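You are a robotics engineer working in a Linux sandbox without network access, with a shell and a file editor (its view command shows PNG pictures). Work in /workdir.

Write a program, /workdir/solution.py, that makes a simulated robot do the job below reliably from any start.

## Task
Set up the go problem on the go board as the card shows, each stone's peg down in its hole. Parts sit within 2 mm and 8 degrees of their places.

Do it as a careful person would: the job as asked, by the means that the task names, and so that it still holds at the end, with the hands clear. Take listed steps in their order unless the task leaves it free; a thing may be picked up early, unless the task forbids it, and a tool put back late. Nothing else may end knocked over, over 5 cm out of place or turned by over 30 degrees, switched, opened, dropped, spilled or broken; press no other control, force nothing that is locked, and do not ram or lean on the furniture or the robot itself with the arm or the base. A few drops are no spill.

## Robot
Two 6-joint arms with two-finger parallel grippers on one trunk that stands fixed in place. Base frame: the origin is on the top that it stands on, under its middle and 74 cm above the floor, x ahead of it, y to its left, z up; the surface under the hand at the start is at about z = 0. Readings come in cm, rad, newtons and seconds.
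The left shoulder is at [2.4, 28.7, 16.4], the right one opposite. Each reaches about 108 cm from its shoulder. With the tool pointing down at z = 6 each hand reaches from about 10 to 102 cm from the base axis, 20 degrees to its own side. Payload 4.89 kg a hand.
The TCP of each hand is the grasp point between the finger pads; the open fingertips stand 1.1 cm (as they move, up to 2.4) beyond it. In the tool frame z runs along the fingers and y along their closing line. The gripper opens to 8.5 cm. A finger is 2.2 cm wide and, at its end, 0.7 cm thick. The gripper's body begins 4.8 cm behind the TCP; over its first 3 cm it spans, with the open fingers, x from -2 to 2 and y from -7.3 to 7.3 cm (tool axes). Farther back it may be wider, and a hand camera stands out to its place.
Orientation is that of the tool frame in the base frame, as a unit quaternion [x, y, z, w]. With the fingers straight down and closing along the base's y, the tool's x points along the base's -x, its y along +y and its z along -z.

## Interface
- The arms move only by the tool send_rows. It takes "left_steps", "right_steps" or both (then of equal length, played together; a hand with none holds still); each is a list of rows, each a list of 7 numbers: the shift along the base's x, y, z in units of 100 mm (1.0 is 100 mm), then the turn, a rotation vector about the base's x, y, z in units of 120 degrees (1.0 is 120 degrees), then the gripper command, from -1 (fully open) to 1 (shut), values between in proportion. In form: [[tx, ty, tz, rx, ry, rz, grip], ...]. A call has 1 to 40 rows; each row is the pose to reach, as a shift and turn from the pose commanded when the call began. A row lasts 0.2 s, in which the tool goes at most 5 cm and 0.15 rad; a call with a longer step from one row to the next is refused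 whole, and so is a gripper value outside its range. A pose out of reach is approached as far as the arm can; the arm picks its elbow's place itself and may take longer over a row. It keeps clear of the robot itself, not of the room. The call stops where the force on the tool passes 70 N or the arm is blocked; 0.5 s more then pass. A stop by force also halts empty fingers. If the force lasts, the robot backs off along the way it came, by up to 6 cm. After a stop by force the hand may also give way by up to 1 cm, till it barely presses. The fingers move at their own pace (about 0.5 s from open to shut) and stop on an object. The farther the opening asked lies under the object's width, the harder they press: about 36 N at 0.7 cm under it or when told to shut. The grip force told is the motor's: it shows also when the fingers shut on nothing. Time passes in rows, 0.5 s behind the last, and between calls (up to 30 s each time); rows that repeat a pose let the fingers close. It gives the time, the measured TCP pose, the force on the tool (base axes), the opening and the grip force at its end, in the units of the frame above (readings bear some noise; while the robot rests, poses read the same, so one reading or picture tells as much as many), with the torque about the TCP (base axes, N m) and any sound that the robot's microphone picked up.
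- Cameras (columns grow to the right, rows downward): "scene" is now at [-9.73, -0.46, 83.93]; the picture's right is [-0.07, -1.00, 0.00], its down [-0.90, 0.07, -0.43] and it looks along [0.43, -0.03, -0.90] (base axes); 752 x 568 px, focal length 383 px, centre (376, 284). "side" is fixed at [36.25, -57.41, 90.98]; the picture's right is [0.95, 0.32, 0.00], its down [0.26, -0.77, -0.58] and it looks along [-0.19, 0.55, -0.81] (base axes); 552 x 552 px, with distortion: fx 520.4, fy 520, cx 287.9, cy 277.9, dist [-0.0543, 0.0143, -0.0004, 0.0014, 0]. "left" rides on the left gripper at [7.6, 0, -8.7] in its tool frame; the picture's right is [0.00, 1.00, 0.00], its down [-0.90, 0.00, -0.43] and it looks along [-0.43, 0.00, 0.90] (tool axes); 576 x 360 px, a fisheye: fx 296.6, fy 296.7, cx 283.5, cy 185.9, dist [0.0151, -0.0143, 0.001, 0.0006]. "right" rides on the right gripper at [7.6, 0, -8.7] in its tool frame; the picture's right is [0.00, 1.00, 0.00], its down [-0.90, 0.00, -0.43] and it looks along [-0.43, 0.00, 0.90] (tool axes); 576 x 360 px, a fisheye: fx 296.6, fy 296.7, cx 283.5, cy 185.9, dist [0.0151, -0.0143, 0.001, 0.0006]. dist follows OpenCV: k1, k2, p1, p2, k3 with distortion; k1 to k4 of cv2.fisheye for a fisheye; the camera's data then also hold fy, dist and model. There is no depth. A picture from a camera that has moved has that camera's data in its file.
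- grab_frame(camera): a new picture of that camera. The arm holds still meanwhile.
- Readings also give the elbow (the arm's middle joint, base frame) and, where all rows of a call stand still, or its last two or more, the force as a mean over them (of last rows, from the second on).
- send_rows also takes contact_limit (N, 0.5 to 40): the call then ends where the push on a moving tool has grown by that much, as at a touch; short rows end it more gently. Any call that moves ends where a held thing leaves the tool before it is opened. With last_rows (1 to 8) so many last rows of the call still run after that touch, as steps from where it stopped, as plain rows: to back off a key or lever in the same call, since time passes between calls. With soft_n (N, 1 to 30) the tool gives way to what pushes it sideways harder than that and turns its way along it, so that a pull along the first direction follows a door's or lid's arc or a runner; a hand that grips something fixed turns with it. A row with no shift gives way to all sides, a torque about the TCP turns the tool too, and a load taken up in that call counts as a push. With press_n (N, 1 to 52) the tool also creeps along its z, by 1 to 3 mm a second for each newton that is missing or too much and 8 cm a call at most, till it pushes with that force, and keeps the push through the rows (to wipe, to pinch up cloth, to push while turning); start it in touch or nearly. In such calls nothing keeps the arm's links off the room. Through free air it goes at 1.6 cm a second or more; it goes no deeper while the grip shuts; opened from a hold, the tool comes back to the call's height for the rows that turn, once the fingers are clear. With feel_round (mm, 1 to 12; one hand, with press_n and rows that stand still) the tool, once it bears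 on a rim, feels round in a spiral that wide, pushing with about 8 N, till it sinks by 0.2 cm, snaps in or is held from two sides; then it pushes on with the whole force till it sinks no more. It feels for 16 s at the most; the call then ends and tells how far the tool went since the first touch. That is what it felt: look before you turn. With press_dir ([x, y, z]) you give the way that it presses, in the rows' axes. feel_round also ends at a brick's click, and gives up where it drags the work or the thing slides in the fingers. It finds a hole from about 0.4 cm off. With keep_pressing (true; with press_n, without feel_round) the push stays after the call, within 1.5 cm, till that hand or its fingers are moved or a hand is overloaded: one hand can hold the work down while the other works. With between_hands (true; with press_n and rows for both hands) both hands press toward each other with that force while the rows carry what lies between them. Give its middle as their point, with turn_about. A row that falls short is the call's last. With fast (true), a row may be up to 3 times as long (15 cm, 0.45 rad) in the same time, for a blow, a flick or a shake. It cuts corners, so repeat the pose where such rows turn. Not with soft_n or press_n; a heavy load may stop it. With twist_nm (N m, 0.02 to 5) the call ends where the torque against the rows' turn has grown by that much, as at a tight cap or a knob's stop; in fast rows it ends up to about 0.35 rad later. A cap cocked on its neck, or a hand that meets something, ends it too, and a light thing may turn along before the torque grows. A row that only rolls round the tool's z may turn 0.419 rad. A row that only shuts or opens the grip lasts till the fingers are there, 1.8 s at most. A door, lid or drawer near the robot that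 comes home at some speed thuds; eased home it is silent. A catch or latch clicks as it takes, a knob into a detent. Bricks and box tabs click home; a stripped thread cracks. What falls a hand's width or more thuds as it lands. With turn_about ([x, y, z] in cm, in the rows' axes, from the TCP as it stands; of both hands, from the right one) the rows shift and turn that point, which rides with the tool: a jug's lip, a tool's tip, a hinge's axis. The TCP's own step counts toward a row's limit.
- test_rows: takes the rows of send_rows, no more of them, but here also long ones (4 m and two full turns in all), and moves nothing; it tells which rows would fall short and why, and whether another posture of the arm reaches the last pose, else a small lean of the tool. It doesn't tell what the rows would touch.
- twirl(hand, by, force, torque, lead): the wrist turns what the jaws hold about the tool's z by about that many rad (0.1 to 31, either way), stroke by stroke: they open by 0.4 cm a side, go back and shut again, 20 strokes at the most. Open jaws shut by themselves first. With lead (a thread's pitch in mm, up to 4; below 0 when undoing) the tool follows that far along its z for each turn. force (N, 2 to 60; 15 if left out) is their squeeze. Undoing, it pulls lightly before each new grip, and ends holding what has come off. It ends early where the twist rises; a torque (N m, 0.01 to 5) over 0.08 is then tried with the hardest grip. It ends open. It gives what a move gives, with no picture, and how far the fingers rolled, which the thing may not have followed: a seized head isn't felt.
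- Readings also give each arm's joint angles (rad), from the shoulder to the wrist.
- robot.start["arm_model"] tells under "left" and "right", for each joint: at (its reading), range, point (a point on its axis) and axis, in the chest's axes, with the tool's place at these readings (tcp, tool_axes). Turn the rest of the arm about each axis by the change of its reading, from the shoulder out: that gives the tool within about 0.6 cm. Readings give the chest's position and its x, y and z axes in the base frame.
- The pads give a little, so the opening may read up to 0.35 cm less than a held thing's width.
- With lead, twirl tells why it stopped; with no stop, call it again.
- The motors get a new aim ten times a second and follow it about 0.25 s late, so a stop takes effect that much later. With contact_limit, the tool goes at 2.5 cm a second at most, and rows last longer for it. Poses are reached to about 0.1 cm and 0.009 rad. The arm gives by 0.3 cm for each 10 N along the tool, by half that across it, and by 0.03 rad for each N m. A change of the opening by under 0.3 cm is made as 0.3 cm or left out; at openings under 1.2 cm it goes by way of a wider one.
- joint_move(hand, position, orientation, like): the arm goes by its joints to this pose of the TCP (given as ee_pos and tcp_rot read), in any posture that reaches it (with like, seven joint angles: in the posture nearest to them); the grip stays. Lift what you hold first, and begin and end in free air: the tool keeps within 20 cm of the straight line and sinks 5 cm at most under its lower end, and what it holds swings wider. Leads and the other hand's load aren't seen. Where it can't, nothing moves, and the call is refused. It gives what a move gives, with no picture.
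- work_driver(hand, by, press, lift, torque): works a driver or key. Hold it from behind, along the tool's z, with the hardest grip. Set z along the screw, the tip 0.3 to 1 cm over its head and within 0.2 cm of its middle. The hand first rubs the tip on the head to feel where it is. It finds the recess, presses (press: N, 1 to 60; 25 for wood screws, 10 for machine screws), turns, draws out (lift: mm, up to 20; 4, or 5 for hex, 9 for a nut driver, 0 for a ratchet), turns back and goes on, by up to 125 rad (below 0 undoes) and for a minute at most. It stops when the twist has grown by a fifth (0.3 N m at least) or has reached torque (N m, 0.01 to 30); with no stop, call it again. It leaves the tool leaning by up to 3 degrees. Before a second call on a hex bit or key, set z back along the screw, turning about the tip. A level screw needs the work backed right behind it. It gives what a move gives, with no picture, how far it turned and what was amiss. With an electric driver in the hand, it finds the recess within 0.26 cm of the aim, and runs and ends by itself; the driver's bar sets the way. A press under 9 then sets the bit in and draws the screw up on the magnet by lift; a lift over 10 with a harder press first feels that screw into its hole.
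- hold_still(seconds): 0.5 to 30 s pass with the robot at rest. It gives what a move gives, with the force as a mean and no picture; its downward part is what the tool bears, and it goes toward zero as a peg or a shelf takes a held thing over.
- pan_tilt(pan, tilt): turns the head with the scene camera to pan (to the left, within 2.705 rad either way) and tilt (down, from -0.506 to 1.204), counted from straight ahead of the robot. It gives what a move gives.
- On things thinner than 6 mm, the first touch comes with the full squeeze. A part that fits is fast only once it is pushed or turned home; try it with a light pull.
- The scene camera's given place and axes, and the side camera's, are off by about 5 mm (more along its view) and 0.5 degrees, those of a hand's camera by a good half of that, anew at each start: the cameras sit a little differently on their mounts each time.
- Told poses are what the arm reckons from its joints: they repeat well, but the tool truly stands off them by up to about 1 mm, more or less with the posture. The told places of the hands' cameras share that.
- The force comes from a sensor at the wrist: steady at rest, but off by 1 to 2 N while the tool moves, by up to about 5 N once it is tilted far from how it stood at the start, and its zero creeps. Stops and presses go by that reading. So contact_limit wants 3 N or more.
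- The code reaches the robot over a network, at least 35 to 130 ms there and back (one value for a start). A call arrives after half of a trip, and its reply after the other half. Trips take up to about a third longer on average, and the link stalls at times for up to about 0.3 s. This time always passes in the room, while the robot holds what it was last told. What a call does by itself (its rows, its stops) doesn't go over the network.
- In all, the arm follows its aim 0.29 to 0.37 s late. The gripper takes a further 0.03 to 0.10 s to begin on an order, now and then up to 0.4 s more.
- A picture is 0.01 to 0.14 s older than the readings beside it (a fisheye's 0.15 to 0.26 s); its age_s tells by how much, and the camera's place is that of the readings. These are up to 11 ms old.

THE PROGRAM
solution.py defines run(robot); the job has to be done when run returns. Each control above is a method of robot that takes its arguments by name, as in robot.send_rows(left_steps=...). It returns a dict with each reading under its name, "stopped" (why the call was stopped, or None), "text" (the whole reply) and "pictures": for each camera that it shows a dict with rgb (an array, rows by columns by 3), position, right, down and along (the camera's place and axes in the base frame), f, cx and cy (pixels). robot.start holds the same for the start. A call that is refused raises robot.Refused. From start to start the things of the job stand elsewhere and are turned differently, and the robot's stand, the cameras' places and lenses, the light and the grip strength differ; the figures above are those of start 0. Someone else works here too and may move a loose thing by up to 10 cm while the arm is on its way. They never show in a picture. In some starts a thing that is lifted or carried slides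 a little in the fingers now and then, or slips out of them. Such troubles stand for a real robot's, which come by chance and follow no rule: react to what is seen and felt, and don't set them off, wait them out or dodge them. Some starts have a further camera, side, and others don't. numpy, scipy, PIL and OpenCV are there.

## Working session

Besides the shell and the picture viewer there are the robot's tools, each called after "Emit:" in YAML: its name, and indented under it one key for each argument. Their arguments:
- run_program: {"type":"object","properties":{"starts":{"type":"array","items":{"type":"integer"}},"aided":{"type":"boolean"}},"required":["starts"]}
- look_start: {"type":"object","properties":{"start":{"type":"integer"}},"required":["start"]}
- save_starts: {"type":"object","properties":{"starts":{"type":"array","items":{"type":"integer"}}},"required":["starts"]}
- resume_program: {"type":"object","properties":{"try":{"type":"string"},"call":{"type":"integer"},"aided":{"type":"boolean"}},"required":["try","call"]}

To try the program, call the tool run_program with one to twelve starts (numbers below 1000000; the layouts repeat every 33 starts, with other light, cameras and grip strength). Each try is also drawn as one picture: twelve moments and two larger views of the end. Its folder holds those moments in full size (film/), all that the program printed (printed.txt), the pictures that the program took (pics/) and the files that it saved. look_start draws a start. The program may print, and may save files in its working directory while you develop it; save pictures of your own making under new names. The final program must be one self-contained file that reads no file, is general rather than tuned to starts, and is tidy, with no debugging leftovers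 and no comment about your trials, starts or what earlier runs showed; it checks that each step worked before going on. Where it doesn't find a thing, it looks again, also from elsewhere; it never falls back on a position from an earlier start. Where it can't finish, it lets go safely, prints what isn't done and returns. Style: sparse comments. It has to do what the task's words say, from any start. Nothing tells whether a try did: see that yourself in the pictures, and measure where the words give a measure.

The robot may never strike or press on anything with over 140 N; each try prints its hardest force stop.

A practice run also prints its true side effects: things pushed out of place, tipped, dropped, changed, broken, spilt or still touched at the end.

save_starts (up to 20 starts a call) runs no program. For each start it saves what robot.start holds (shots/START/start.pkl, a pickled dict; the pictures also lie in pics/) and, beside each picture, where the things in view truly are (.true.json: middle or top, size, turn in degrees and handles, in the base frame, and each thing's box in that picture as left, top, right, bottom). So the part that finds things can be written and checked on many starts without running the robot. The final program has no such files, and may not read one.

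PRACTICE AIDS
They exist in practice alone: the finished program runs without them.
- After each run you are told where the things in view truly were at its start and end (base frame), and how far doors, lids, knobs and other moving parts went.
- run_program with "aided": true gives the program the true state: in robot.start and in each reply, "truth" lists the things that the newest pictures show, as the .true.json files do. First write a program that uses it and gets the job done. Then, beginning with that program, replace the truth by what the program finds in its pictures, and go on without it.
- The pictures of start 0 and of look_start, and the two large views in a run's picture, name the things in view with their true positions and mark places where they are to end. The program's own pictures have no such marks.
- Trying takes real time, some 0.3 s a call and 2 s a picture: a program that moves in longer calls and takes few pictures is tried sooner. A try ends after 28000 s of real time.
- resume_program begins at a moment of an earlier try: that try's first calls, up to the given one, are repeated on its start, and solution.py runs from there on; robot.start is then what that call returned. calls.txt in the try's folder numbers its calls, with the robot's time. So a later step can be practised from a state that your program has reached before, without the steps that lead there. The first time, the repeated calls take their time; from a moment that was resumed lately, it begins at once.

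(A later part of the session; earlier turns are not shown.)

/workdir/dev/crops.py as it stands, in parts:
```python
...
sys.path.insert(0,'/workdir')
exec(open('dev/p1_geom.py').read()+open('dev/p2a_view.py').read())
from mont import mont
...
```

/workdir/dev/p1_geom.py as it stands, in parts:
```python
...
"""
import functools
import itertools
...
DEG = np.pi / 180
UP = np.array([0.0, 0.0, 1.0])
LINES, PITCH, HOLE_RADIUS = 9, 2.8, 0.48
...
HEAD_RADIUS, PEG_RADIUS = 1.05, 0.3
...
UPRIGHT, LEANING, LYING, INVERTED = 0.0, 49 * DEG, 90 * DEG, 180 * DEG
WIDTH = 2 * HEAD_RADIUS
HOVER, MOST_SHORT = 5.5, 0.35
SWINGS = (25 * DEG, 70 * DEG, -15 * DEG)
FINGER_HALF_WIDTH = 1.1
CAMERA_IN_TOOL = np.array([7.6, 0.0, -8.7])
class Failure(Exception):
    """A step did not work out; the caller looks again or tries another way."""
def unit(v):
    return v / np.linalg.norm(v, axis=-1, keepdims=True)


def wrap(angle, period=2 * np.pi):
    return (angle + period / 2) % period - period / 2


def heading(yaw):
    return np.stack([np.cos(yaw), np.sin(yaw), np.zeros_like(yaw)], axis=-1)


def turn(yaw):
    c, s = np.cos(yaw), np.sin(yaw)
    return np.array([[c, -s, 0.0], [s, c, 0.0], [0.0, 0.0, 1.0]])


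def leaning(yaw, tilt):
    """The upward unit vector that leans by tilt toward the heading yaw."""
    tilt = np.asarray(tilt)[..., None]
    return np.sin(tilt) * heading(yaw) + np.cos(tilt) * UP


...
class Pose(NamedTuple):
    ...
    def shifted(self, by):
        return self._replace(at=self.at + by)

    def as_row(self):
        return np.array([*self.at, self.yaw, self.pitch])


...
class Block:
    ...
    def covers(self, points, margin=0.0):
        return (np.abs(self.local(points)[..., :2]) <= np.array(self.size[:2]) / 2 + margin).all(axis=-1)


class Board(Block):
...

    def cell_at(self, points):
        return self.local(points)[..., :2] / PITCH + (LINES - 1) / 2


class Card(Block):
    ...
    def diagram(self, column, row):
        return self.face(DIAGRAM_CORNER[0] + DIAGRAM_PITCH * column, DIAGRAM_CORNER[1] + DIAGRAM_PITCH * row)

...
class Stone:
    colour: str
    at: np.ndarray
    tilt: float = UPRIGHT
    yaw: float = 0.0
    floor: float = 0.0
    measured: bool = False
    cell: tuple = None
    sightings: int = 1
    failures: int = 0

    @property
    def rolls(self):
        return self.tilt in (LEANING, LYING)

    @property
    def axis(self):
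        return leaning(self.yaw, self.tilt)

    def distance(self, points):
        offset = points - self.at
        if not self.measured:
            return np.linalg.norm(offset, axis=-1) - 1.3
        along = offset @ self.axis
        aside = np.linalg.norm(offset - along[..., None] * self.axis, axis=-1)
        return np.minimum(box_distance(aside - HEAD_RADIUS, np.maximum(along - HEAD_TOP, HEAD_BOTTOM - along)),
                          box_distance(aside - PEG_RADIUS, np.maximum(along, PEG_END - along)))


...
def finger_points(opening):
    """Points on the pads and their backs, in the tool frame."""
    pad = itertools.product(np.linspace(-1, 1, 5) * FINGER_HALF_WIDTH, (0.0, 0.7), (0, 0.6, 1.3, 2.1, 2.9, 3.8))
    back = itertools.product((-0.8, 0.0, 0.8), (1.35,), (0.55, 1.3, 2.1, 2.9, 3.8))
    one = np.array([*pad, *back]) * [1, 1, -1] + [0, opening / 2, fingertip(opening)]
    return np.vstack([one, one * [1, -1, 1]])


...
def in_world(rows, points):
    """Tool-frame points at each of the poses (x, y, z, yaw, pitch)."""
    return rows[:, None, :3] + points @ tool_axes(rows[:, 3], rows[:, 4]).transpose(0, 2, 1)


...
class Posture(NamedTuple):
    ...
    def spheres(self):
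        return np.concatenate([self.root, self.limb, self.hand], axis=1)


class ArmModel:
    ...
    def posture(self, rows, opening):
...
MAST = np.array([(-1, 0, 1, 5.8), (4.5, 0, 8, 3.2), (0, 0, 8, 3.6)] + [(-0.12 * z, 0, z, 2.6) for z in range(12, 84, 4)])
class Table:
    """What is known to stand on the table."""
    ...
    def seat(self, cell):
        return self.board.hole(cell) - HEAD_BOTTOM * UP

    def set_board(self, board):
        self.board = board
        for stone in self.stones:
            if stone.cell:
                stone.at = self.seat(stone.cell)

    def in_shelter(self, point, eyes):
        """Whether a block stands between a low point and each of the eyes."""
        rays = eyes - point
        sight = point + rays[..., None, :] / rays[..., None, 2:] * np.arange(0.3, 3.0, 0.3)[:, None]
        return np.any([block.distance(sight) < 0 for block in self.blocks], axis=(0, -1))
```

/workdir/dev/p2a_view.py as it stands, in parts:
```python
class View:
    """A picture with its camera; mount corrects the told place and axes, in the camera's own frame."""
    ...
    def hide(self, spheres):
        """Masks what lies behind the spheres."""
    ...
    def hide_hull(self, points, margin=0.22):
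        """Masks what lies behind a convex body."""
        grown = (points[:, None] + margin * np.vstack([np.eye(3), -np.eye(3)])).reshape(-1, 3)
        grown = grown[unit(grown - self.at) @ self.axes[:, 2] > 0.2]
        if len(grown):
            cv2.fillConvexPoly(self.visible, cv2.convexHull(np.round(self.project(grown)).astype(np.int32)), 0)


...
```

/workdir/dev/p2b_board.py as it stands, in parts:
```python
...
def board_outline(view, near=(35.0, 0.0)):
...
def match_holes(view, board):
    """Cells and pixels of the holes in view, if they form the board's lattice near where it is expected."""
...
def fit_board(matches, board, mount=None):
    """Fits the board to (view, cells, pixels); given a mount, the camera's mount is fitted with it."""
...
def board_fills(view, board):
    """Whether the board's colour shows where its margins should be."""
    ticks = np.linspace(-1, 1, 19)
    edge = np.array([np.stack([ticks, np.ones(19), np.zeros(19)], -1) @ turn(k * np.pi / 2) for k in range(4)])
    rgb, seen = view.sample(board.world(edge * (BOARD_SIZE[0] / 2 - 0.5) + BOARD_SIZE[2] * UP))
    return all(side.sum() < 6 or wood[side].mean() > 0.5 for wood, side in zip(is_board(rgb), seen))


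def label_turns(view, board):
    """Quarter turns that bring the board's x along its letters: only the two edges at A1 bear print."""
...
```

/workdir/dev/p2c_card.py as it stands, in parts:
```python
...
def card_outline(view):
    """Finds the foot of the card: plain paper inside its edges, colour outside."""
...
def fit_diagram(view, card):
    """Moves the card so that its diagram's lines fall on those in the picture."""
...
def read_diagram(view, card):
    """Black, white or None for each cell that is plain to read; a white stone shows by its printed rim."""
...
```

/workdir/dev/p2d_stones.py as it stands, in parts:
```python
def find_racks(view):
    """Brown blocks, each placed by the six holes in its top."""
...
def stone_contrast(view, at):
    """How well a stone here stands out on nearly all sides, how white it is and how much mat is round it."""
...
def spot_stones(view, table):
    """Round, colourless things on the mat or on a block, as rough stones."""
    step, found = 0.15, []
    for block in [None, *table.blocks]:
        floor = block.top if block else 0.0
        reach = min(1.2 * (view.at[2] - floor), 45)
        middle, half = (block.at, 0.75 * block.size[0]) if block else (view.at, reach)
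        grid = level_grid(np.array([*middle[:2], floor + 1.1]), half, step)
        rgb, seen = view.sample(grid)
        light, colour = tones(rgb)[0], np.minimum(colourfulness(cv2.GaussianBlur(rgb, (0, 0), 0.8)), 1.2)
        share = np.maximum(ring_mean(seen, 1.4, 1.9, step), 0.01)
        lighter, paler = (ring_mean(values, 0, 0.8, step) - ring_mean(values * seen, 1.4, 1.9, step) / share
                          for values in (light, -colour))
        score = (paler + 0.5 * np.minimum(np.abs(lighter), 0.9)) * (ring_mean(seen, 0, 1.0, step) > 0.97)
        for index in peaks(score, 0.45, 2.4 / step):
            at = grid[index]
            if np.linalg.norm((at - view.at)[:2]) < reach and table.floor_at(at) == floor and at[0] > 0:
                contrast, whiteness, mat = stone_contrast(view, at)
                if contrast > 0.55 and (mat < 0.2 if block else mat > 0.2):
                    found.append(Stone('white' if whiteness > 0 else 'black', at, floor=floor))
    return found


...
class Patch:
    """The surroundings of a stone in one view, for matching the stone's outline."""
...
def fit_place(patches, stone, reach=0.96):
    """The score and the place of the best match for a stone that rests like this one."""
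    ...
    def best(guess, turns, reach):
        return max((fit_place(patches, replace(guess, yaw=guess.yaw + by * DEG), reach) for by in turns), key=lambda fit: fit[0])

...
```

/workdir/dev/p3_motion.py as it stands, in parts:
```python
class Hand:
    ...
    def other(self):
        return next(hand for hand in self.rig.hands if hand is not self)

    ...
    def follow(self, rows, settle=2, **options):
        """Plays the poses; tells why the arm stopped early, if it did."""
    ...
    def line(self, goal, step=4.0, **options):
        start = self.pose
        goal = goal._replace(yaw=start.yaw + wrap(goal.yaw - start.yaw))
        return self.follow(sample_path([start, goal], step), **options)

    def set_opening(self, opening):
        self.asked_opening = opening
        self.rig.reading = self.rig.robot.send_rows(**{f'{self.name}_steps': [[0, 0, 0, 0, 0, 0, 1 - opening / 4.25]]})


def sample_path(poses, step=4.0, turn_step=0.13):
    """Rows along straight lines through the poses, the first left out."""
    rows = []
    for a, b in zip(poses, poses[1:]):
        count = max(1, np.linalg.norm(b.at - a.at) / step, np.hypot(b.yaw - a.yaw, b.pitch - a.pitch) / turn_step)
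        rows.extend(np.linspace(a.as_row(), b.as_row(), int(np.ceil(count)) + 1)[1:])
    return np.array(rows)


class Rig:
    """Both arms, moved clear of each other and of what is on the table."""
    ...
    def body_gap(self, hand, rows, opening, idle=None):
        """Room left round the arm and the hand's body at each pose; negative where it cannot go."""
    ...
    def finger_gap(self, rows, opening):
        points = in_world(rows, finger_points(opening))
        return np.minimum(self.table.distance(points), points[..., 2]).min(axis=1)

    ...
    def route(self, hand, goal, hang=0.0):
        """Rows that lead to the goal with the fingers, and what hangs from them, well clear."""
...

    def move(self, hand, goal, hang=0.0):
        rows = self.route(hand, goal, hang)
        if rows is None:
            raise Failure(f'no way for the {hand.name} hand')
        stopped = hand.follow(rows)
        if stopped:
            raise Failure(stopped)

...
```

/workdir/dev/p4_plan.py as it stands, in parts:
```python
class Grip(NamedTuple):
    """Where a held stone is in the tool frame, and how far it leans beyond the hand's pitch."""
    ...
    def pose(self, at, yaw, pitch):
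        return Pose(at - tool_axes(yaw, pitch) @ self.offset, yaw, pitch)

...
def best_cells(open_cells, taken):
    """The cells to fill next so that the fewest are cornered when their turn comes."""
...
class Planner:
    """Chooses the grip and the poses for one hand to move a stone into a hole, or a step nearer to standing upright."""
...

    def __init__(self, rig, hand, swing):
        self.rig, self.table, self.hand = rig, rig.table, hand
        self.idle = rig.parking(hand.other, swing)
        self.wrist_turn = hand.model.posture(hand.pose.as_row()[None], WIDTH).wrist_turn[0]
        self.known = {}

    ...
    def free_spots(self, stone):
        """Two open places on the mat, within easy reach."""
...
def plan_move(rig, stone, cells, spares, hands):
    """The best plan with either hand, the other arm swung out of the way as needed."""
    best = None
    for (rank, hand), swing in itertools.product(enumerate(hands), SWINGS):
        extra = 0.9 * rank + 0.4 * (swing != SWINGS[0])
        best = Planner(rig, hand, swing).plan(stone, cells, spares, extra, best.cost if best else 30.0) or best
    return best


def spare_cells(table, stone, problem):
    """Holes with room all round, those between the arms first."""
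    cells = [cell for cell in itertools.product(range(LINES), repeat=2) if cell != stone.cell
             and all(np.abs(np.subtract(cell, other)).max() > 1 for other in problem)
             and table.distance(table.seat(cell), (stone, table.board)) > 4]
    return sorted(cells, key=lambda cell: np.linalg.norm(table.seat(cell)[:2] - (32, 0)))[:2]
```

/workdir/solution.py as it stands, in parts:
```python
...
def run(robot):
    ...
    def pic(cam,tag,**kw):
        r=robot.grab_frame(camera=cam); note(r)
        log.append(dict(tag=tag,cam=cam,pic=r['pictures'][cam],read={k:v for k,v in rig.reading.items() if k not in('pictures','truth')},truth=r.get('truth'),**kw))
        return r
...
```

```bash
cd /workdir && cat > dev/p5_job.py <<'E'

class Lookout:
    """Takes the pictures and keeps the table up to date."""

    def __init__(self, rig):
        self.rig, self.table = rig, rig.table

    def view(self, hand=None):
        name = hand.name if hand else 'scene'
        view = View(self.rig.robot.grab_frame(camera=name)['pictures'][name], hand.mount if hand else np.zeros(6))
        for each in self.rig.hands:
            row = each.pose.as_row()[None]
            for finger in np.split(in_world(row, finger_points(each.opening))[0], 2):
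                view.hide_hull(finger)
            view.hide(each.model.posture(row, each.opening).hand[0])
        view.clear_of_hand = view.visible.copy()
        view.hide(np.vstack([MAST[:12], *(each.spheres() for each in self.rig.hands)]))
        if hand and hand.grip:
            view.hide([(*hand.pose.at + hand.pose.axes @ hand.grip.offset, 1.5)])
        return view

    def aim(self, hand, point, distance, earlier=(), slant=0.0):
        """Brings the camera to see the point from so far, unhidden, and from another side than before."""
        bearing = 24 * DEG if distance < 25 else 12 * DEG
        sight = Grip(CAMERA_IN_TOOL + distance * leaning(np.pi, bearing), 0.0)
        rows = np.vstack([sight.rows(point, Planner.YAWS[::2], pitch) for pitch in np.arange(-30, 61, 15) * DEG])
        eyes = in_world(rows, CAMERA_IN_TOOL[None])[:, 0]
        rays = unit(eyes - point)
        wrist = hand.model.posture(np.vstack([rows, hand.pose.as_row()]), hand.opening).wrist_turn
        costs = (0.1 * np.abs(wrist[:-1] - wrist[-1]) + 0.2 * np.abs(rows[:, 4]) + 1.5 * np.abs(np.arccos(rays[:, 2]) - slant)
                 + 1.0 * self.table.in_shelter(point - 0.8 * UP, eyes))
        for view in earlier:
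            costs += 3 * np.maximum(40 * DEG - np.arccos(np.clip(rays @ unit(view.at - point), -1, 1)), 0)
        usable = (self.rig.body_gap(hand, rows, hand.opening) > 0.5) & (self.rig.finger_gap(rows, hand.opening) > 1.5)
        for k in np.flatnonzero(usable)[np.argsort(costs[usable])][:8]:
            if self.rig.try_move(hand, Pose(rows[k, :3], *rows[k, 3:])):
                return
        raise Failure(f'the {hand.name} camera cannot see {np.round(point[:2])}')

    def look(self, hand):
        view = self.view(hand)
        view.hide_hull(self.table.card.face_points, 0.6)
        self.note_board(view)
        self.note_things(view)
        return view

    def note_board(self, view):
        """Refits the board and tells which holes show empty."""
        match = match_holes(view, self.table.board)
        view.empty_cells = set()
        if match and len(match[0]) >= 22:
            board, _, misfit = fit_board([(view, *match)], self.table.board)
            if misfit < 0.5 and board_fills(view, board):
                view.empty_cells = {tuple(cell) for cell in match[0].astype(int).tolist()}
                self.table.stones = [stone for stone in self.table.stones if stone.cell not in view.empty_cells]
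                self.table.set_board(board)

    def note_things(self, view):
        table = self.table
        for rack in find_racks(view):
            table.racks = [rack] + [old for old in table.racks if np.linalg.norm(old.at - rack.at) > 12]
        spotted = spot_stones(view, table)
        for stone in list(table.stones):
            ray = unit(view.at - stone.at)
            apart = [np.linalg.norm(np.cross(new.at - stone.at, ray)) for new in spotted]
            if min(apart, default=9) < 1.4:
                new = spotted.pop(int(np.argmin(apart)))
                stone.sightings += 1
                if not stone.measured and new.clarity > stone.clarity:
                    stone.colour, stone.at, stone.floor, stone.clarity = new.colour, new.at, new.floor, new.clarity
            elif (not stone.cell and ray[2] > 0.75 and not table.in_shelter(stone.at - 0.3 * UP, view.at)
                  and stone_contrast(view, stone.at)[0] < 0.3):
                table.stones.remove(stone)
        for new in spotted:
            if all(np.linalg.norm((new.at - stone.at)[:2]) > 1.7 for stone in table.stones):
                table.stones.append(new)

    def overview(self):
        """Finds board and card from the head, turning it if they do not show."""
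        for hand in sorted(self.rig.hands, key=lambda hand: -hand.pose.at[1] * hand.model.side):
            self.rig.park(hand)
        for head in (None, (0.0, 1.1), (0.3, 1.0), (-0.3, 1.0), (0.0, 0.8)):
            if head:
                self.rig.robot.pan_tilt(pan=head[0], tilt=head[1])
            view = self.view()
            board, card = board_outline(view), self.table.card or card_outline(view)
            if board and card:
                self.table.card = card
                self.table.set_board(board.turned_like(self.table.board))
                return
        raise Failure('the board or the card is not in sight')

    def find_board(self, hand):
        """Looks down on the whole board and places it by its holes and its lettering."""
        views = []
        for _ in range(4):
            self.aim(hand, self.table.board.at, 38, views)
            views.append(self.view(hand))
            rough = (board_outline(views[-1]) or self.table.board).turned_like(self.table.board)
            match = match_holes(views[-1], rough)
            if match:
                board = fit_board([(views[-1], *match)], rough)[0]
                quarters = label_turns(views[-1], board)
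                if quarters is not None and board_fills(views[-1], board):
                    self.table.set_board(replace(board, yaw=wrap(board.yaw + quarters * np.pi / 2)))
                    return views[-1], match
        raise Failure('the board is not where it was')

    def calibrate(self, hand):
        """Fits the camera's mount to views of the board's holes from several sides."""
        view, match = self.find_board(hand)
        matches = [(view, *match)]
        for yaw, pitch in ((-100, 0), (0, 25), (80, 0), (-50, -15), (40, 15), (130, 15), (-140, 20)):
            if self.rig.try_move(hand, Pose(self.table.board.at + 11 * UP, hand.model.side * yaw * DEG, pitch * DEG)):
                view = self.view(hand)
                match = match_holes(view, self.table.board)
                matches += [(view, *match)] if match else []
            if len(matches) == 4:
                board, mount, misfit = fit_board(matches, self.table.board, hand.mount)
                if misfit > 0.35:
                    break
                hand.mount, hand.calibrated = mount, True
                self.table.set_board(board)
                return
        raise Failure(f'the views of the {hand.name} camera do not agree')

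    def read_card(self, hand):
        cells, card = {}, self.table.card
        for column, distance, pitch in ((4, 38, -38), (2, 34, -30), (6, 34, -30), (4, 46, -45), (4, 42, -15)):
            sight = Grip(CAMERA_IN_TOOL + distance * leaning(np.pi, 15 * DEG), 0.0)
            if self.rig.try_move(hand, sight.pose(card.diagram(column, 4.5), card.yaw, pitch * DEG)):
                view = self.view(hand)
                found = fit_diagram(view, card_outline(view) or card)
                if found:
                    card = self.table.card = found
                    cells = read_diagram(view, card) | cells
            if len(cells) == LINES ** 2:
                return {cell: colour for cell, colour in cells.items() if colour}
        raise Failure('the card cannot be read')

    def measure(self, hand, stone):
        """Looks at a stone from several sides until it is plain how it rests."""
        patches, views, whiteness = [], [], []
        for count in range(1, 6):
            self.aim(hand, stone.at, 17.5, views, 24 * DEG)
            views.append(self.look(hand))
            if stone not in self.table.stones:
                raise Failure('the stone is no longer there')
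            patches = [Patch(view, stone, self.table.blocks) for view in views]
            if count >= 2:
                (score, best), (second, _) = fit_stone(patches, stone)[:2]
                if score > 0.15 and 1 - second / score > (0.2, 0.13, 0.08, 0.03)[count - 2] and (count > 2 or not best.rolls):
                    whiteness = np.nansum([stone_contrast(view, best.at)[1] for view in views])
                    stone.colour = 'white' if whiteness > 0 else 'black' if whiteness < 0 else stone.colour
                    stone.at, stone.tilt, stone.yaw, stone.measured, stone.cell = best.at, best.tilt, best.yaw, True, None
                    return patches
        raise Failure('cannot tell how the stone rests')


class Job:
    SURVEYS = ([(14, 12), (21, 33), (25, 51), (39, 28)],
               [(30, 22), (12, 26), (42, 46), (17, 58), (52, 30), (5, 14)],
               [(20, 18), (33, 38), (18, 44), (34, 60), (56, 50), (46, 18)])

    def __init__(self, robot):
        self.table = Table()
        self.rig = Rig(robot, self.table)
        self.lookout = Lookout(self.rig)
        self.problem = None
        self.surveys = 0

    @property
    def done(self):
        return {stone.cell for stone in self.table.stones if self.problem.get(stone.cell) == stone.colour}

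    @property
    def open_cells(self):
        return sorted(set(self.problem) - self.done)

    @property
    def loose(self):
        return [stone for stone in self.table.stones if self.problem.get(stone.cell) != stone.colour]

    def hands_for(self, point):
        return sorted(self.rig.hands, key=lambda hand: np.linalg.norm(hand.model.base - point))

    def take_over(self, hand, idle=None):
        """Gets the other arm out of this one's way."""
        self.rig.park(hand.other, idle)

    def prepare(self):
        for hand in self.rig.hands:
            hand.line(hand.pose.shifted(max(42 - hand.pose.at[2], 0) * UP), settle=0)
        for attempt in range(4):
            try:
                self.lookout.overview()
                for hand in self.rig.hands[::-1 if attempt % 2 else 1]:
                    self.take_over(hand)
                    self.problem = self.problem or self.lookout.read_card(hand)
                    if not hand.calibrated:
                        self.lookout.calibrate(hand)
                        self.sweep(hand, self.SURVEYS[0])
                return
            except Failure as failure:
                print(f'Looking again: {failure}.')
        raise Failure('the board and the card could not be made out')

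    def sweep(self, hand, places):
        self.take_over(hand)
        for x, y in places:
            with contextlib.suppress(Failure):
                self.lookout.aim(hand, np.array([x, y * hand.model.side, 0.0]), 33)
                self.lookout.look(hand)

    def look_over_board(self):
        hand = min(self.rig.hands, key=lambda hand: hand.pose.at[2])
        self.take_over(hand)
        try:
            view, _ = self.lookout.find_board(hand)
        except Failure:
            self.lookout.overview()
            view, _ = self.lookout.find_board(hand)
        view.hide_hull(self.table.card.face_points, 0.6)
        self.lookout.note_board(view)
        self.lookout.note_things(view)
        return view

    def search(self):
        """Looks over the table again, from other places each time, until a wanted stone turns up."""
        self.surveys += 1
        self.look_over_board()
        for hand in sorted(self.rig.hands, key=lambda hand: hand.pose.at[2]):
            if not self.missing():
                return
            self.sweep(hand, self.SURVEYS[self.surveys % len(self.SURVEYS)])

    def missing(self):
        wanted = [self.problem[cell] for cell in self.open_cells]
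        return any(wanted.count(colour) > sum(stone.colour == colour and stone.failures < 6 for stone in self.loose)
                   for colour in wanted)

    def cells_for(self, stone):
        cells = [cell for cell in best_cells(self.open_cells, self.done) if self.problem[cell] == stone.colour]
        return cells[:2]

    def next_stone(self):
        """Strays on the board first, then the stones that have given least trouble."""
        working = min(self.rig.hands, key=lambda hand: hand.pose.at[2])
        wanted = {self.problem[cell] for cell in self.open_cells}

        def rank(stone):
            stray = self.table.board.covers(stone.at) and (stone.cell is None or stone.cell in self.problem)
            return (stone.failures + 3 * (not stray) + 6 * (not stray and not self.cells_for(stone)) + 1.5 * (stone.sightings < 2)
                    + 0.5 * (self.hands_for(stone.at)[0] is not working) - 0.01 * np.linalg.norm(working.model.base - stone.at))

        return min((stone for stone in self.loose if stone.failures < 6 and (stone.colour in wanted or self.table.board.covers(stone.at))),
                   key=rank, default=None)

    def settle(self, stone):
        """Notes the hole that a measured stone sits in, if it does."""
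        cell = tuple(np.round(self.table.board.cell_at(stone.at)).astype(int).tolist())
        if stone.tilt == UPRIGHT and 0 <= min(cell) and max(cell) < LINES and np.linalg.norm(stone.at - self.table.seat(cell)) < 0.35:
            stone.cell, stone.at = cell, self.table.seat(cell)

    def handle(self, stone):
        hands = self.hands_for(stone.at)[::-1 if stone.failures % 3 == 2 else 1]
        self.take_over(hands[0])
        hands[0].set_opening(WIDTH + 1.1)
        patches = self.lookout.measure(hands[0], stone)
        self.settle(stone)
        if stone not in self.loose:
            return
        plan = plan_move(self.rig, stone, self.cells_for(stone), spare_cells(self.table, stone, self.problem), hands)
        if plan is None:
            raise Failure('there is no room to take the stone')
        self.take_over(plan.hand, plan.idle)
        self.pick(plan, patches)
        try:
            self.put(plan)
        finally:
            if plan.hand.grip:
                self.get_rid_of(plan, stone)

    def pick(self, plan, patches):
        hand, (_, stone, yaw, pitch, opening, _) = plan.hand, plan.take
        hand.set_opening(opening)
        self.rig.move(hand, plan.grip.pose(stone.at + HOVER * UP, yaw, pitch))
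        last = Patch(self.lookout.look(hand), stone, self.table.blocks)
        score, seen = fit_place([last], stone, 0.64)
        if stone not in self.table.stones or score < 0.1 or np.linalg.norm(seen.at - stone.at) > 0.35:
            raise Failure('the stone has moved')
        stone.at = fit_place([*patches, last, last], stone, 0.32)[1].at
        grasp = plan.grip.pose(stone.at, yaw, pitch)
        hand.line(grasp.shifted(4 * UP), settle=0)
        if hand.line(grasp, step=0.5, contact_limit=5):
            hand.rise(HOVER)
            raise Failure('the fingers met something')
        hand.set_opening(SQUEEZE)
        if not hand.holds_stone:
            hand.set_opening(opening)
            hand.rise(HOVER)
            raise Failure('the fingers did not get the stone by its rim')
        self.table.stones.remove(stone)
        hand.grip = plan.grip
        hand.rise(max(self.table.seat((0, 0))[2] + 3.3 - stone.at[2], 3.3))
        self.check_hold(hand)

    def check_hold(self, hand):
        if not hand.holds_stone:
            hand.grip = None
            hand.set_opening(WIDTH + 1.1)
            raise Failure('the stone slipped out')

    def carry(self, hand, pose):
        try:
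            self.rig.move(hand, pose, hang=0.8)
        finally:
            self.check_hold(hand)

    def put(self, plan):
        hand, grip, leave = plan.hand, plan.grip, plan.leave
        stone = leave.stone
        self.carry(hand, grip.pose(stone.at + (HOVER - 1) * UP, leave.yaw, leave.pitch))
        view = self.lookout.look(hand)
        self.check_hold(hand)
        if self.table.distance(stone.at, (self.table.board,)) < HEAD_RADIUS + 0.2:
            raise Failure('the place for the stone is taken')
        if stone.cell:
            if stone.cell not in view.empty_cells:
                raise Failure('the hole is not where it was')
            stone.at = self.table.seat(stone.cell)
            self.insert(hand, grip.pose(stone.at, leave.yaw, leave.pitch), leave.short)
            self.let_go(hand, leave)
            self.check_seated(hand, stone)
        else:
            self.set_down(hand, leave)

    def insert(self, hand, seated, short):
        """Lowers the peg into its hole; where it meets the rim instead, tries a little to either side."""
        hand.line(seated.shifted(2.0 * UP), settle=0)
        for along, aside in ((0, 0), (0.22, 0), (-0.22, 0), (0.45, 0), (-0.45, 0), (0, 0.2), (0, -0.2)):
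            over = seated.shifted(turn(seated.yaw) @ (along, aside, 0))
            hand.line(over.shifted(max(hand.pose.at[2] - seated.at[2], 1.6) * UP), settle=0)
            hand.line(over.shifted((short or -0.04) * UP), step=0.25, contact_limit=4)
            self.check_hold(hand)
            if hand.pose.at[2] - seated.at[2] < 0.55:
                return
            hand.rise(0.5)
        hand.rise(3)
        raise Failure('the peg does not find the hole')

    def set_down(self, hand, leave):
        rest = hand.grip.pose(leave.stone.at + leave.short * UP, leave.yaw, leave.pitch)
        hand.line(rest.shifted(2.0 * UP), settle=0)
        hand.line(rest, step=0.25, contact_limit=4)
        self.let_go(hand, leave)

    def let_go(self, hand, leave):
        hand.set_opening(leave.opening)
        hand.grip = None
        leave.stone.sightings = 2
        self.table.stones.append(leave.stone)
        hand.rise(HOVER)

    def check_seated(self, hand, stone):
        view = self.lookout.look(hand)
        score, seen = fit_place([Patch(view, stone)], stone, 0.64)
        if score < 0.15 or np.linalg.norm(seen.at - stone.at) > 0.15:
            stone.cell, stone.measured = None, False

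    def get_rid_of(self, plan, stone):
        """Lays a stone that cannot be placed on the open mat."""
        hand = plan.hand
        planner = Planner(self.rig, hand, plan.idle)
        places = [(0.0, planner.onto_mat, (spot, lean)) for spot in planner.free_spots(stone)
                  for lean in (LEANING, -LEANING, UPRIGHT, LYING, -LYING, INVERTED)]
        leave = planner.leave(plan.grip, stone, places, 30.0)
        leave.stone.failures = stone.failures + 1
        self.carry(hand, plan.grip.pose(leave.stone.at + HOVER * UP, leave.yaw, leave.pitch))
        self.set_down(hand, leave)

    def recover(self, stone):
        """Looks round the place of a mishap."""
        hand = min(self.rig.hands, key=lambda hand: hand.pose.at[2])
        stone.failures += 1
        with contextlib.suppress(Failure):
            self.lookout.aim(hand, hand.pose.at * [1, 1, 0], 30)
            self.lookout.look(hand)
        self.look_over_board()

    def work(self):
        self.prepare()
        for _ in range(70):
            stone = self.next_stone()
            try:
                if self.missing() and self.surveys < 7 and not (stone and self.cells_for(stone)):
                    self.search()
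                elif stone and (self.open_cells or stone.failures < 2):
                    try:
                        self.handle(stone)
                    except Failure as failure:
                        print(f'Trying again: {failure}.')
                        self.recover(stone)
                elif self.open_cells:
                    return
                else:
                    self.look_over_board()
                    if not self.open_cells and not self.next_stone():
                        return
            except Failure as failure:
                print(f'Trying again: {failure}.')

    def finish(self):
        for hand in sorted(self.rig.hands, key=lambda hand: hand.pose.at[2]):
            with contextlib.suppress(Failure):
                self.rig.park(hand)
        if self.problem is None:
            print('Not done: the card was not read.')
        elif self.open_cells:
            print('Not done:', ', '.join(f'{self.problem[cell]} on {"ABCDEFGHJ"[cell[0]]}{cell[1] + 1}' for cell in self.open_cells))
        else:
            print(f'All {len(self.problem)} stones are in their holes.')


def run(robot):
    job = Job(robot)
    try:
        job.work()
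    except Failure as failure:
        print(f'Stopping: {failure}.')
    finally:
        job.finish()
E
python3 - <<'E'
s=open('dev/p1_geom.py').read()
s=s.replace("import functools","import contextlib\nimport functools")
s=s.replace("HOVER, MOST_SHORT = 5.5, 0.35\n","HOVER, MOST_SHORT, SQUEEZE = 5.5, 0.35, 1.3\n")
s=s.replace("    sightings: int = 1\n","    sightings: int = 1\n    clarity: float = 0.0\n")
s=s.replace('''    def cell_at(self, points):''','''    def turned_like(self, other):
        return replace(self, yaw=other.yaw + wrap(self.yaw - other.yaw, np.pi / 2)) if other else self

    def cell_at(self, points):''')
open('dev/p1_geom.py','w').write(s)
s=open('dev/p2d_stones.py').read()
s=s.replace('''                    found.append(Stone('white' if whiteness > 0 else 'black', at, floor=floor))''','''                    clarity = unit(view.at - at)[2] ** 3 / np.linalg.norm(view.at - at)
                    found.append(Stone('white' if whiteness > 0 else 'black', at, floor=floor, clarity=clarity))''')
open('dev/p2d_stones.py','w').write(s)
s=open('dev/p3_motion.py').read()
a=s.index('    def set_opening'); b=s.index('def sample_path')
s=s[:a]+'''    def rise(self, height):
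        self.line(self.pose.shifted(height * UP), step=1.5, settle=1)

    def set_opening(self, opening):
        if opening != self.asked_opening:
            self.asked_opening = opening
            self.rig.reading = self.rig.robot.send_rows(**{f'{self.name}_steps': [[0, 0, 0, 0, 0, 0, 1 - opening / 4.25]]})

    @property
    def holds_stone(self):
        return abs(self.opening - WIDTH) < 0.35


'''+s[b:]
a=s.index('    def move(self')
s=s[:a]+'''    def try_move(self, hand, goal, hang=0.0):
        """Moves the hand there if there is a way."""
        rows = self.route(hand, goal, hang)
        stopped = rows is not None and hand.follow(rows)
        if stopped:
            raise Failure(stopped)
        return rows is not None

    def move(self, hand, goal, hang=0.0):
        if not self.try_move(hand, goal, hang):
            raise Failure(f'there is no way for the {hand.name} hand')

    @staticmethod
    def parking(hand, swing=SWINGS[0]):
        """A high, folded pose with the arm swung outward by so much."""
        model = hand.model
        yaw = model.side * swing
        at = model.base + 36 * heading(yaw) + model.offset * heading(yaw - model.side * np.pi / 2)
        return Pose(np.array([at[0], at[1], 44.0]), yaw)

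    def park(self, hand, goal=None):
        goal = goal or self.parking(hand)
        if np.linalg.norm(hand.pose.at - goal.at) > 1 and not self.try_move(hand, goal):
            self.move(hand.other, self.parking(hand.other))
            self.move(hand, goal)
'''
open('dev/p3_motion.py','w').write(s)
s=open('dev/p4_plan.py').read()
s=s.replace('''    def __init__(self, rig, hand, swing):
        self.rig, self.table, self.hand = rig, rig.table, hand
        self.idle = rig.parking(hand.other, swing)''','''    def __init__(self, rig, hand, idle):
        self.rig, self.table, self.hand, self.idle = rig, rig.table, hand, idle''')
s=s.replace("        best = Planner(rig, hand, swing).plan(stone,","        planner = Planner(rig, hand, rig.parking(hand.other, swing))\n        best = planner.plan(stone,")
open('dev/p4_plan.py','w').write(s)
E
cat > dev/debug.py <<'E'


import pickle, time, traceback
np.set_printoptions(precision=2, suppress=True, linewidth=200)
LOG = []; EVENTS = []; STATE = dict(truth=[], calls=0)
def say(*a):
    EVENTS.append('[%d/%d] ' % (STATE['calls'], len(LOG)) + ' '.join(str(x) for x in a))
def print(*a):
    import builtins
    say('PRINT', *a); builtins.print('[%d]' % STATE['calls'], *a)
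class Spy:
    def __init__(self, robot): self._r = robot
    def __getattr__(self, k):
        v = getattr(self._r, k)
        if k in ('start', 'Refused'): return v
        def f(**kw):
            STATE['calls'] += 1
            r = v(**kw)
            if k == 'grab_frame': STATE['truth'] = r.get('truth') or []
            if r.get('stopped') or 'sound' in r.get('text', '').lower() or 'heard' in r.get('text', '').lower():
                say('  stop', r.get('stopped'), {a: b for a, b in r.items() if 'sound' in a or 'heard' in a})
            return r
        return f
def tr_near(at):
    c = [t for t in STATE['truth'] if 'stone' in t['name']]
    if not c: return ''
    t = min(c, key=lambda t: np.linalg.norm(np.array(t['centre']) - at))
    return 'truth %s %s t%s' % (t['name'][:5], t['centre'], t['tilt'])
def desc(s): return '%s %s t%d y%d cell%s' % (s.colour, s.at, round(s.tilt / DEG), s.yaw / DEG, s.cell)
def wrapm(cls, name, before=None, after=None):
    old = getattr(cls, name)
    def new(self, *a, **k):
        if before: before(self, *a, **k)
        r = old(self, *a, **k)
        if after: after(self, r, *a, **k)
        return r
    setattr(cls, name, new)
def _view(self, v, hand=None):
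    LOG.append(dict(tag=STATE.get('tag'), cam=hand.name if hand else 'scene', pic=v.picture, mount=hand.mount if hand else np.zeros(6), truth=STATE['truth'],
                    read={k: x for k, x in self.rig.reading.items() if k not in ('pictures', 'truth', 'arm_model')}, target=STATE.get('target'),
                    grip=hand and hand.grip and tuple(hand.grip), table=dict(blocks=[(b.at, b.yaw, b.size) for b in self.table.blocks], card=self.table.card and (self.table.card.at, self.table.card.yaw), stones=[dict(s.__dict__) for s in self.table.stones])))
wrapm(Lookout, 'view', after=_view)
def tag(t): return lambda *a, **k: STATE.update(tag=t)
for c, n in ((Lookout, 'overview'), (Lookout, 'calibrate'), (Lookout, 'read_card'), (Job, 'sweep'), (Job, 'look_over_board'), (Job, 'put'), (Job, 'check_seated'), (Job, 'recover'), (Job, 'search')):
    wrapm(c, n, before=tag(n))
wrapm(Lookout, 'measure', before=lambda s, h, st: (STATE.update(tag='measure', target=st.at.copy()), say('measure', h.name, desc(st))), after=lambda s, r, h, st: say('  is', desc(st), len(r), tr_near(st.at)))
_fs = fit_stone
def fit_stone(p, s):
    r = _fs(p, s); say('  fits', ' '.join('%d:%.2f' % (round(f.tilt / DEG), c) for c, f in r)); return r
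def _pick(self, p, *a):
    STATE.update(tag='pick')
    say('  plan c%.1f %s idle%d y%d p%d off%s h%.1f o%.1f -> %s y%d p%d o%.1f s%.2f' % (p.cost, p.hand.name, abs(p.idle.yaw / DEG), p.take.yaw / DEG, round(p.take.pitch / DEG), p.grip.offset, p.grip.hold, p.take.opening, p.leave.stone.cell or round(p.leave.stone.tilt / DEG), p.leave.yaw / DEG, round(p.leave.pitch / DEG), p.leave.opening, p.leave.short))
wrapm(Job, 'pick', before=_pick, after=lambda s, r, p, *a: say('  picked at', p.take.stone.at, 'op %.2f' % p.hand.opening))
def _ins(self, h, seated, short):
    STATE['seated'] = seated; at = h.pose.at + h.pose.axes @ h.grip.offset
    say('  held', at, tr_near(at), 'op %.2f' % h.opening)
wrapm(Job, 'insert', before=_ins, after=lambda *a: STATE.pop('seated'))
wrapm(Hand, 'line', after=lambda h, r, *a, **k: 'seated' in STATE and 'contact_limit' in k and say('  peck', (h.pose.at - STATE['seated'].at) @ turn(STATE['seated'].yaw), 'F', h.read('contact_force') @ turn(STATE['seated'].yaw)))
wrapm(Job, 'check_seated', after=lambda s, r, h, st: say('  left', desc(st), tr_near(st.at)))
wrapm(Job, 'prepare', after=lambda s, r: say('prepared', len(s.problem), len(s.table.racks), '\n     '.join(desc(t) + ' n%d' % t.sightings for t in s.table.stones)))
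_run = run
def run(robot):
    t0 = time.time()
    try: _run(Spy(robot))
    except Exception:
        print(traceback.format_exc())
    finally:
        print('calls', STATE['calls'], 'pics', len(LOG), 'real %.0f' % (time.time() - t0), 'cpu %.0f' % time.process_time())
        open('events.txt', 'w').write('\n'.join(EVENTS) + '\n')
        pickle.dump(dict(log=LOG, start={k: v for k, v in robot.start.items() if k != 'pictures'}), open('log.pkl', 'wb'))
E
cat > build.sh <<'E'
#!/bin/sh
cd /workdir
python3 - "$1" <<'P'
import glob,sys
parts=[open(f).read().strip('\n') for f in sorted(glob.glob('dev/p[1-5]*.py'))]
if sys.argv[1]=='debug': parts.append(open('dev/debug.py').read().strip('\n'))
open('solution.py','w').write('\n\n\n'.join(parts)+'\n')
P
python3 -c "import solution" && wc -l solution.py
E
chmod +x build.sh && ./build.sh debug
```

```text
1650 solution.py
```

Emit:
run_program:
  starts: [0]
  aided: true

```text
start 0: the program ran to its end; ended at 1978 s after 1559 calls; force stops 16, the hardest at 83 N; side effects: none; picture: runs/010_start0/film.png
truly, at the start (base frame, cm): go board middle [33.7, -1.7, 1.4], turned -90.0 degrees; black go stone middle [33.5, 17.6, 1.1], turned -110.0 degrees; black go stone middle [24.7, 39.3, 1.1], turned -167.0 degrees; black go stone middle [27.5, 16.6, 1.1], turned 142.0 degrees; black go stone middle [16.7, 26.1, 1.1], turned -7.0 degrees; black go stone middle [25.0, 25.2, 1.1], turned 91.0 degrees; white go stone middle [24.5, -37.4, 1.1], turned -167.0 degrees; white go stone middle [36.2, -23.3, 1.1], turned -111.0 degrees; white go stone middle [20.5, -36.8, 1.1], turned -147.0 degrees; white go stone middle [14.8, -22.8, 1.1], turned 104.0 degrees; white go stone middle [16.5, 5.9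, 1.1], turned -83.0 degrees; go problem card middle [60.4, -1.2, 13.3], turned -91.0 degrees; stone rack middle [25.5, -26.0, 1.2], turned -90.0 degrees; stone rack middle [31.2, 32.3, 1.2], turned -89.0 degrees
truly, at the end (base frame, cm): go board middle [33.7, -1.7, 1.4], turned -90.0 degrees; black go stone middle [25.3, 3.9, 3.0], turned -110.0 degrees; black go stone middle [25.3, 6.6, 3.0], turned 50.0 degrees; black go stone middle [30.8, 6.7, 3.0], turned 135.0 degrees; black go stone middle [46.0, -44.0, 1.1], turned -120.0 degrees; black go stone middle [28.0, 1.1, 3.0], turned 172.0 degrees; white go stone middle [28.0, -1.8, 3.0], turned -46.0 degrees; white go stone middle [36.4, 6.6, 3.0], turned -59.0 degrees; white go stone middle [30.9, 3.8, 3.0], turned -101.0 degrees; white go stone middle [25.2, -7.3, 3.0], turned 132.0 degrees; white go stone middle [30.8, 1.1, 3.0], turned -142.0 degrees
: the stone is no longer there.
[1015] Trying again: the stone is no longer there.
[1024] Trying again: the stone is no longer there.
[1033] Trying again: the stone is no longer there.
[1041] Trying again: stopped in row 19 (right hand): the force on the tool passed its limit at 70 N (the readings are from after the stop); the commanded pose is now the measured one.
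[1051] Trying again: stopped in row 13 (left hand): the force on the tool passed its limit at 70 N (the readings are from after the stop); the commanded pose is now the measured one.
[1066] Trying again: the stone is no longer there.
[1075] Trying again: the stone is no longer there.
[1127] Trying again: the peg does not find the hole.
[1136] Trying again: the stone is no longer there.
[1233] Trying again: the hole is not where it was.
[1242] Trying again: the stone is no longer there.
[1259] Trying again: the stone is no longer there.
[1270] Trying again: the stone is no longer there.
[1278] Trying again: the right camera cannot see [71. 47.].
[1306] Trying again: the hole is not where it was.
[1358] Trying again: stopped in row 18 (left hand): the force on the tool passed its limit at 70 N (the readings are from after the stop); the commanded pose is now the measured one.
[1391] Trying again: the hole is not where it was.
[1400] Trying again: the stone is no longer there.
[1411] Trying again: the stone is no longer there.
[1419] Trying again: stopped in row 17 (left hand): the force on the tool passed its limit at 70 N (the readings are from after the stop); the commanded pose is now the measured one.
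[1426] Trying again: the right camera cannot see [71. 47.].
[1456] Trying again: the stone is no longer there.
[1467] Trying again: the stone is no longer there.
[1475] Trying again: stopped in row 15 (left hand): the force on the tool passed its limit at 70 N (the readings are from after the stop); the commanded pose is now the measured one.
[1488] Trying again: the stone is no longer there.
[1496] Trying again: stopped in row 15 (left hand): the force on the tool passed its limit at 70 N (the readings are from after the stop); the commanded pose is now the measured one.
[1506] Trying again: the stone is no longer there.
[1515] Trying again: the stone is no longer there.
[1528] Trying again: the stone is no longer there.
[1540] Trying again: the stone is no longer there.
[1551] Trying again: the stone is no longer there.
[1559] Not done: black on E2
[1559] calls 1559 pics 285 real 5010 cpu 142
```

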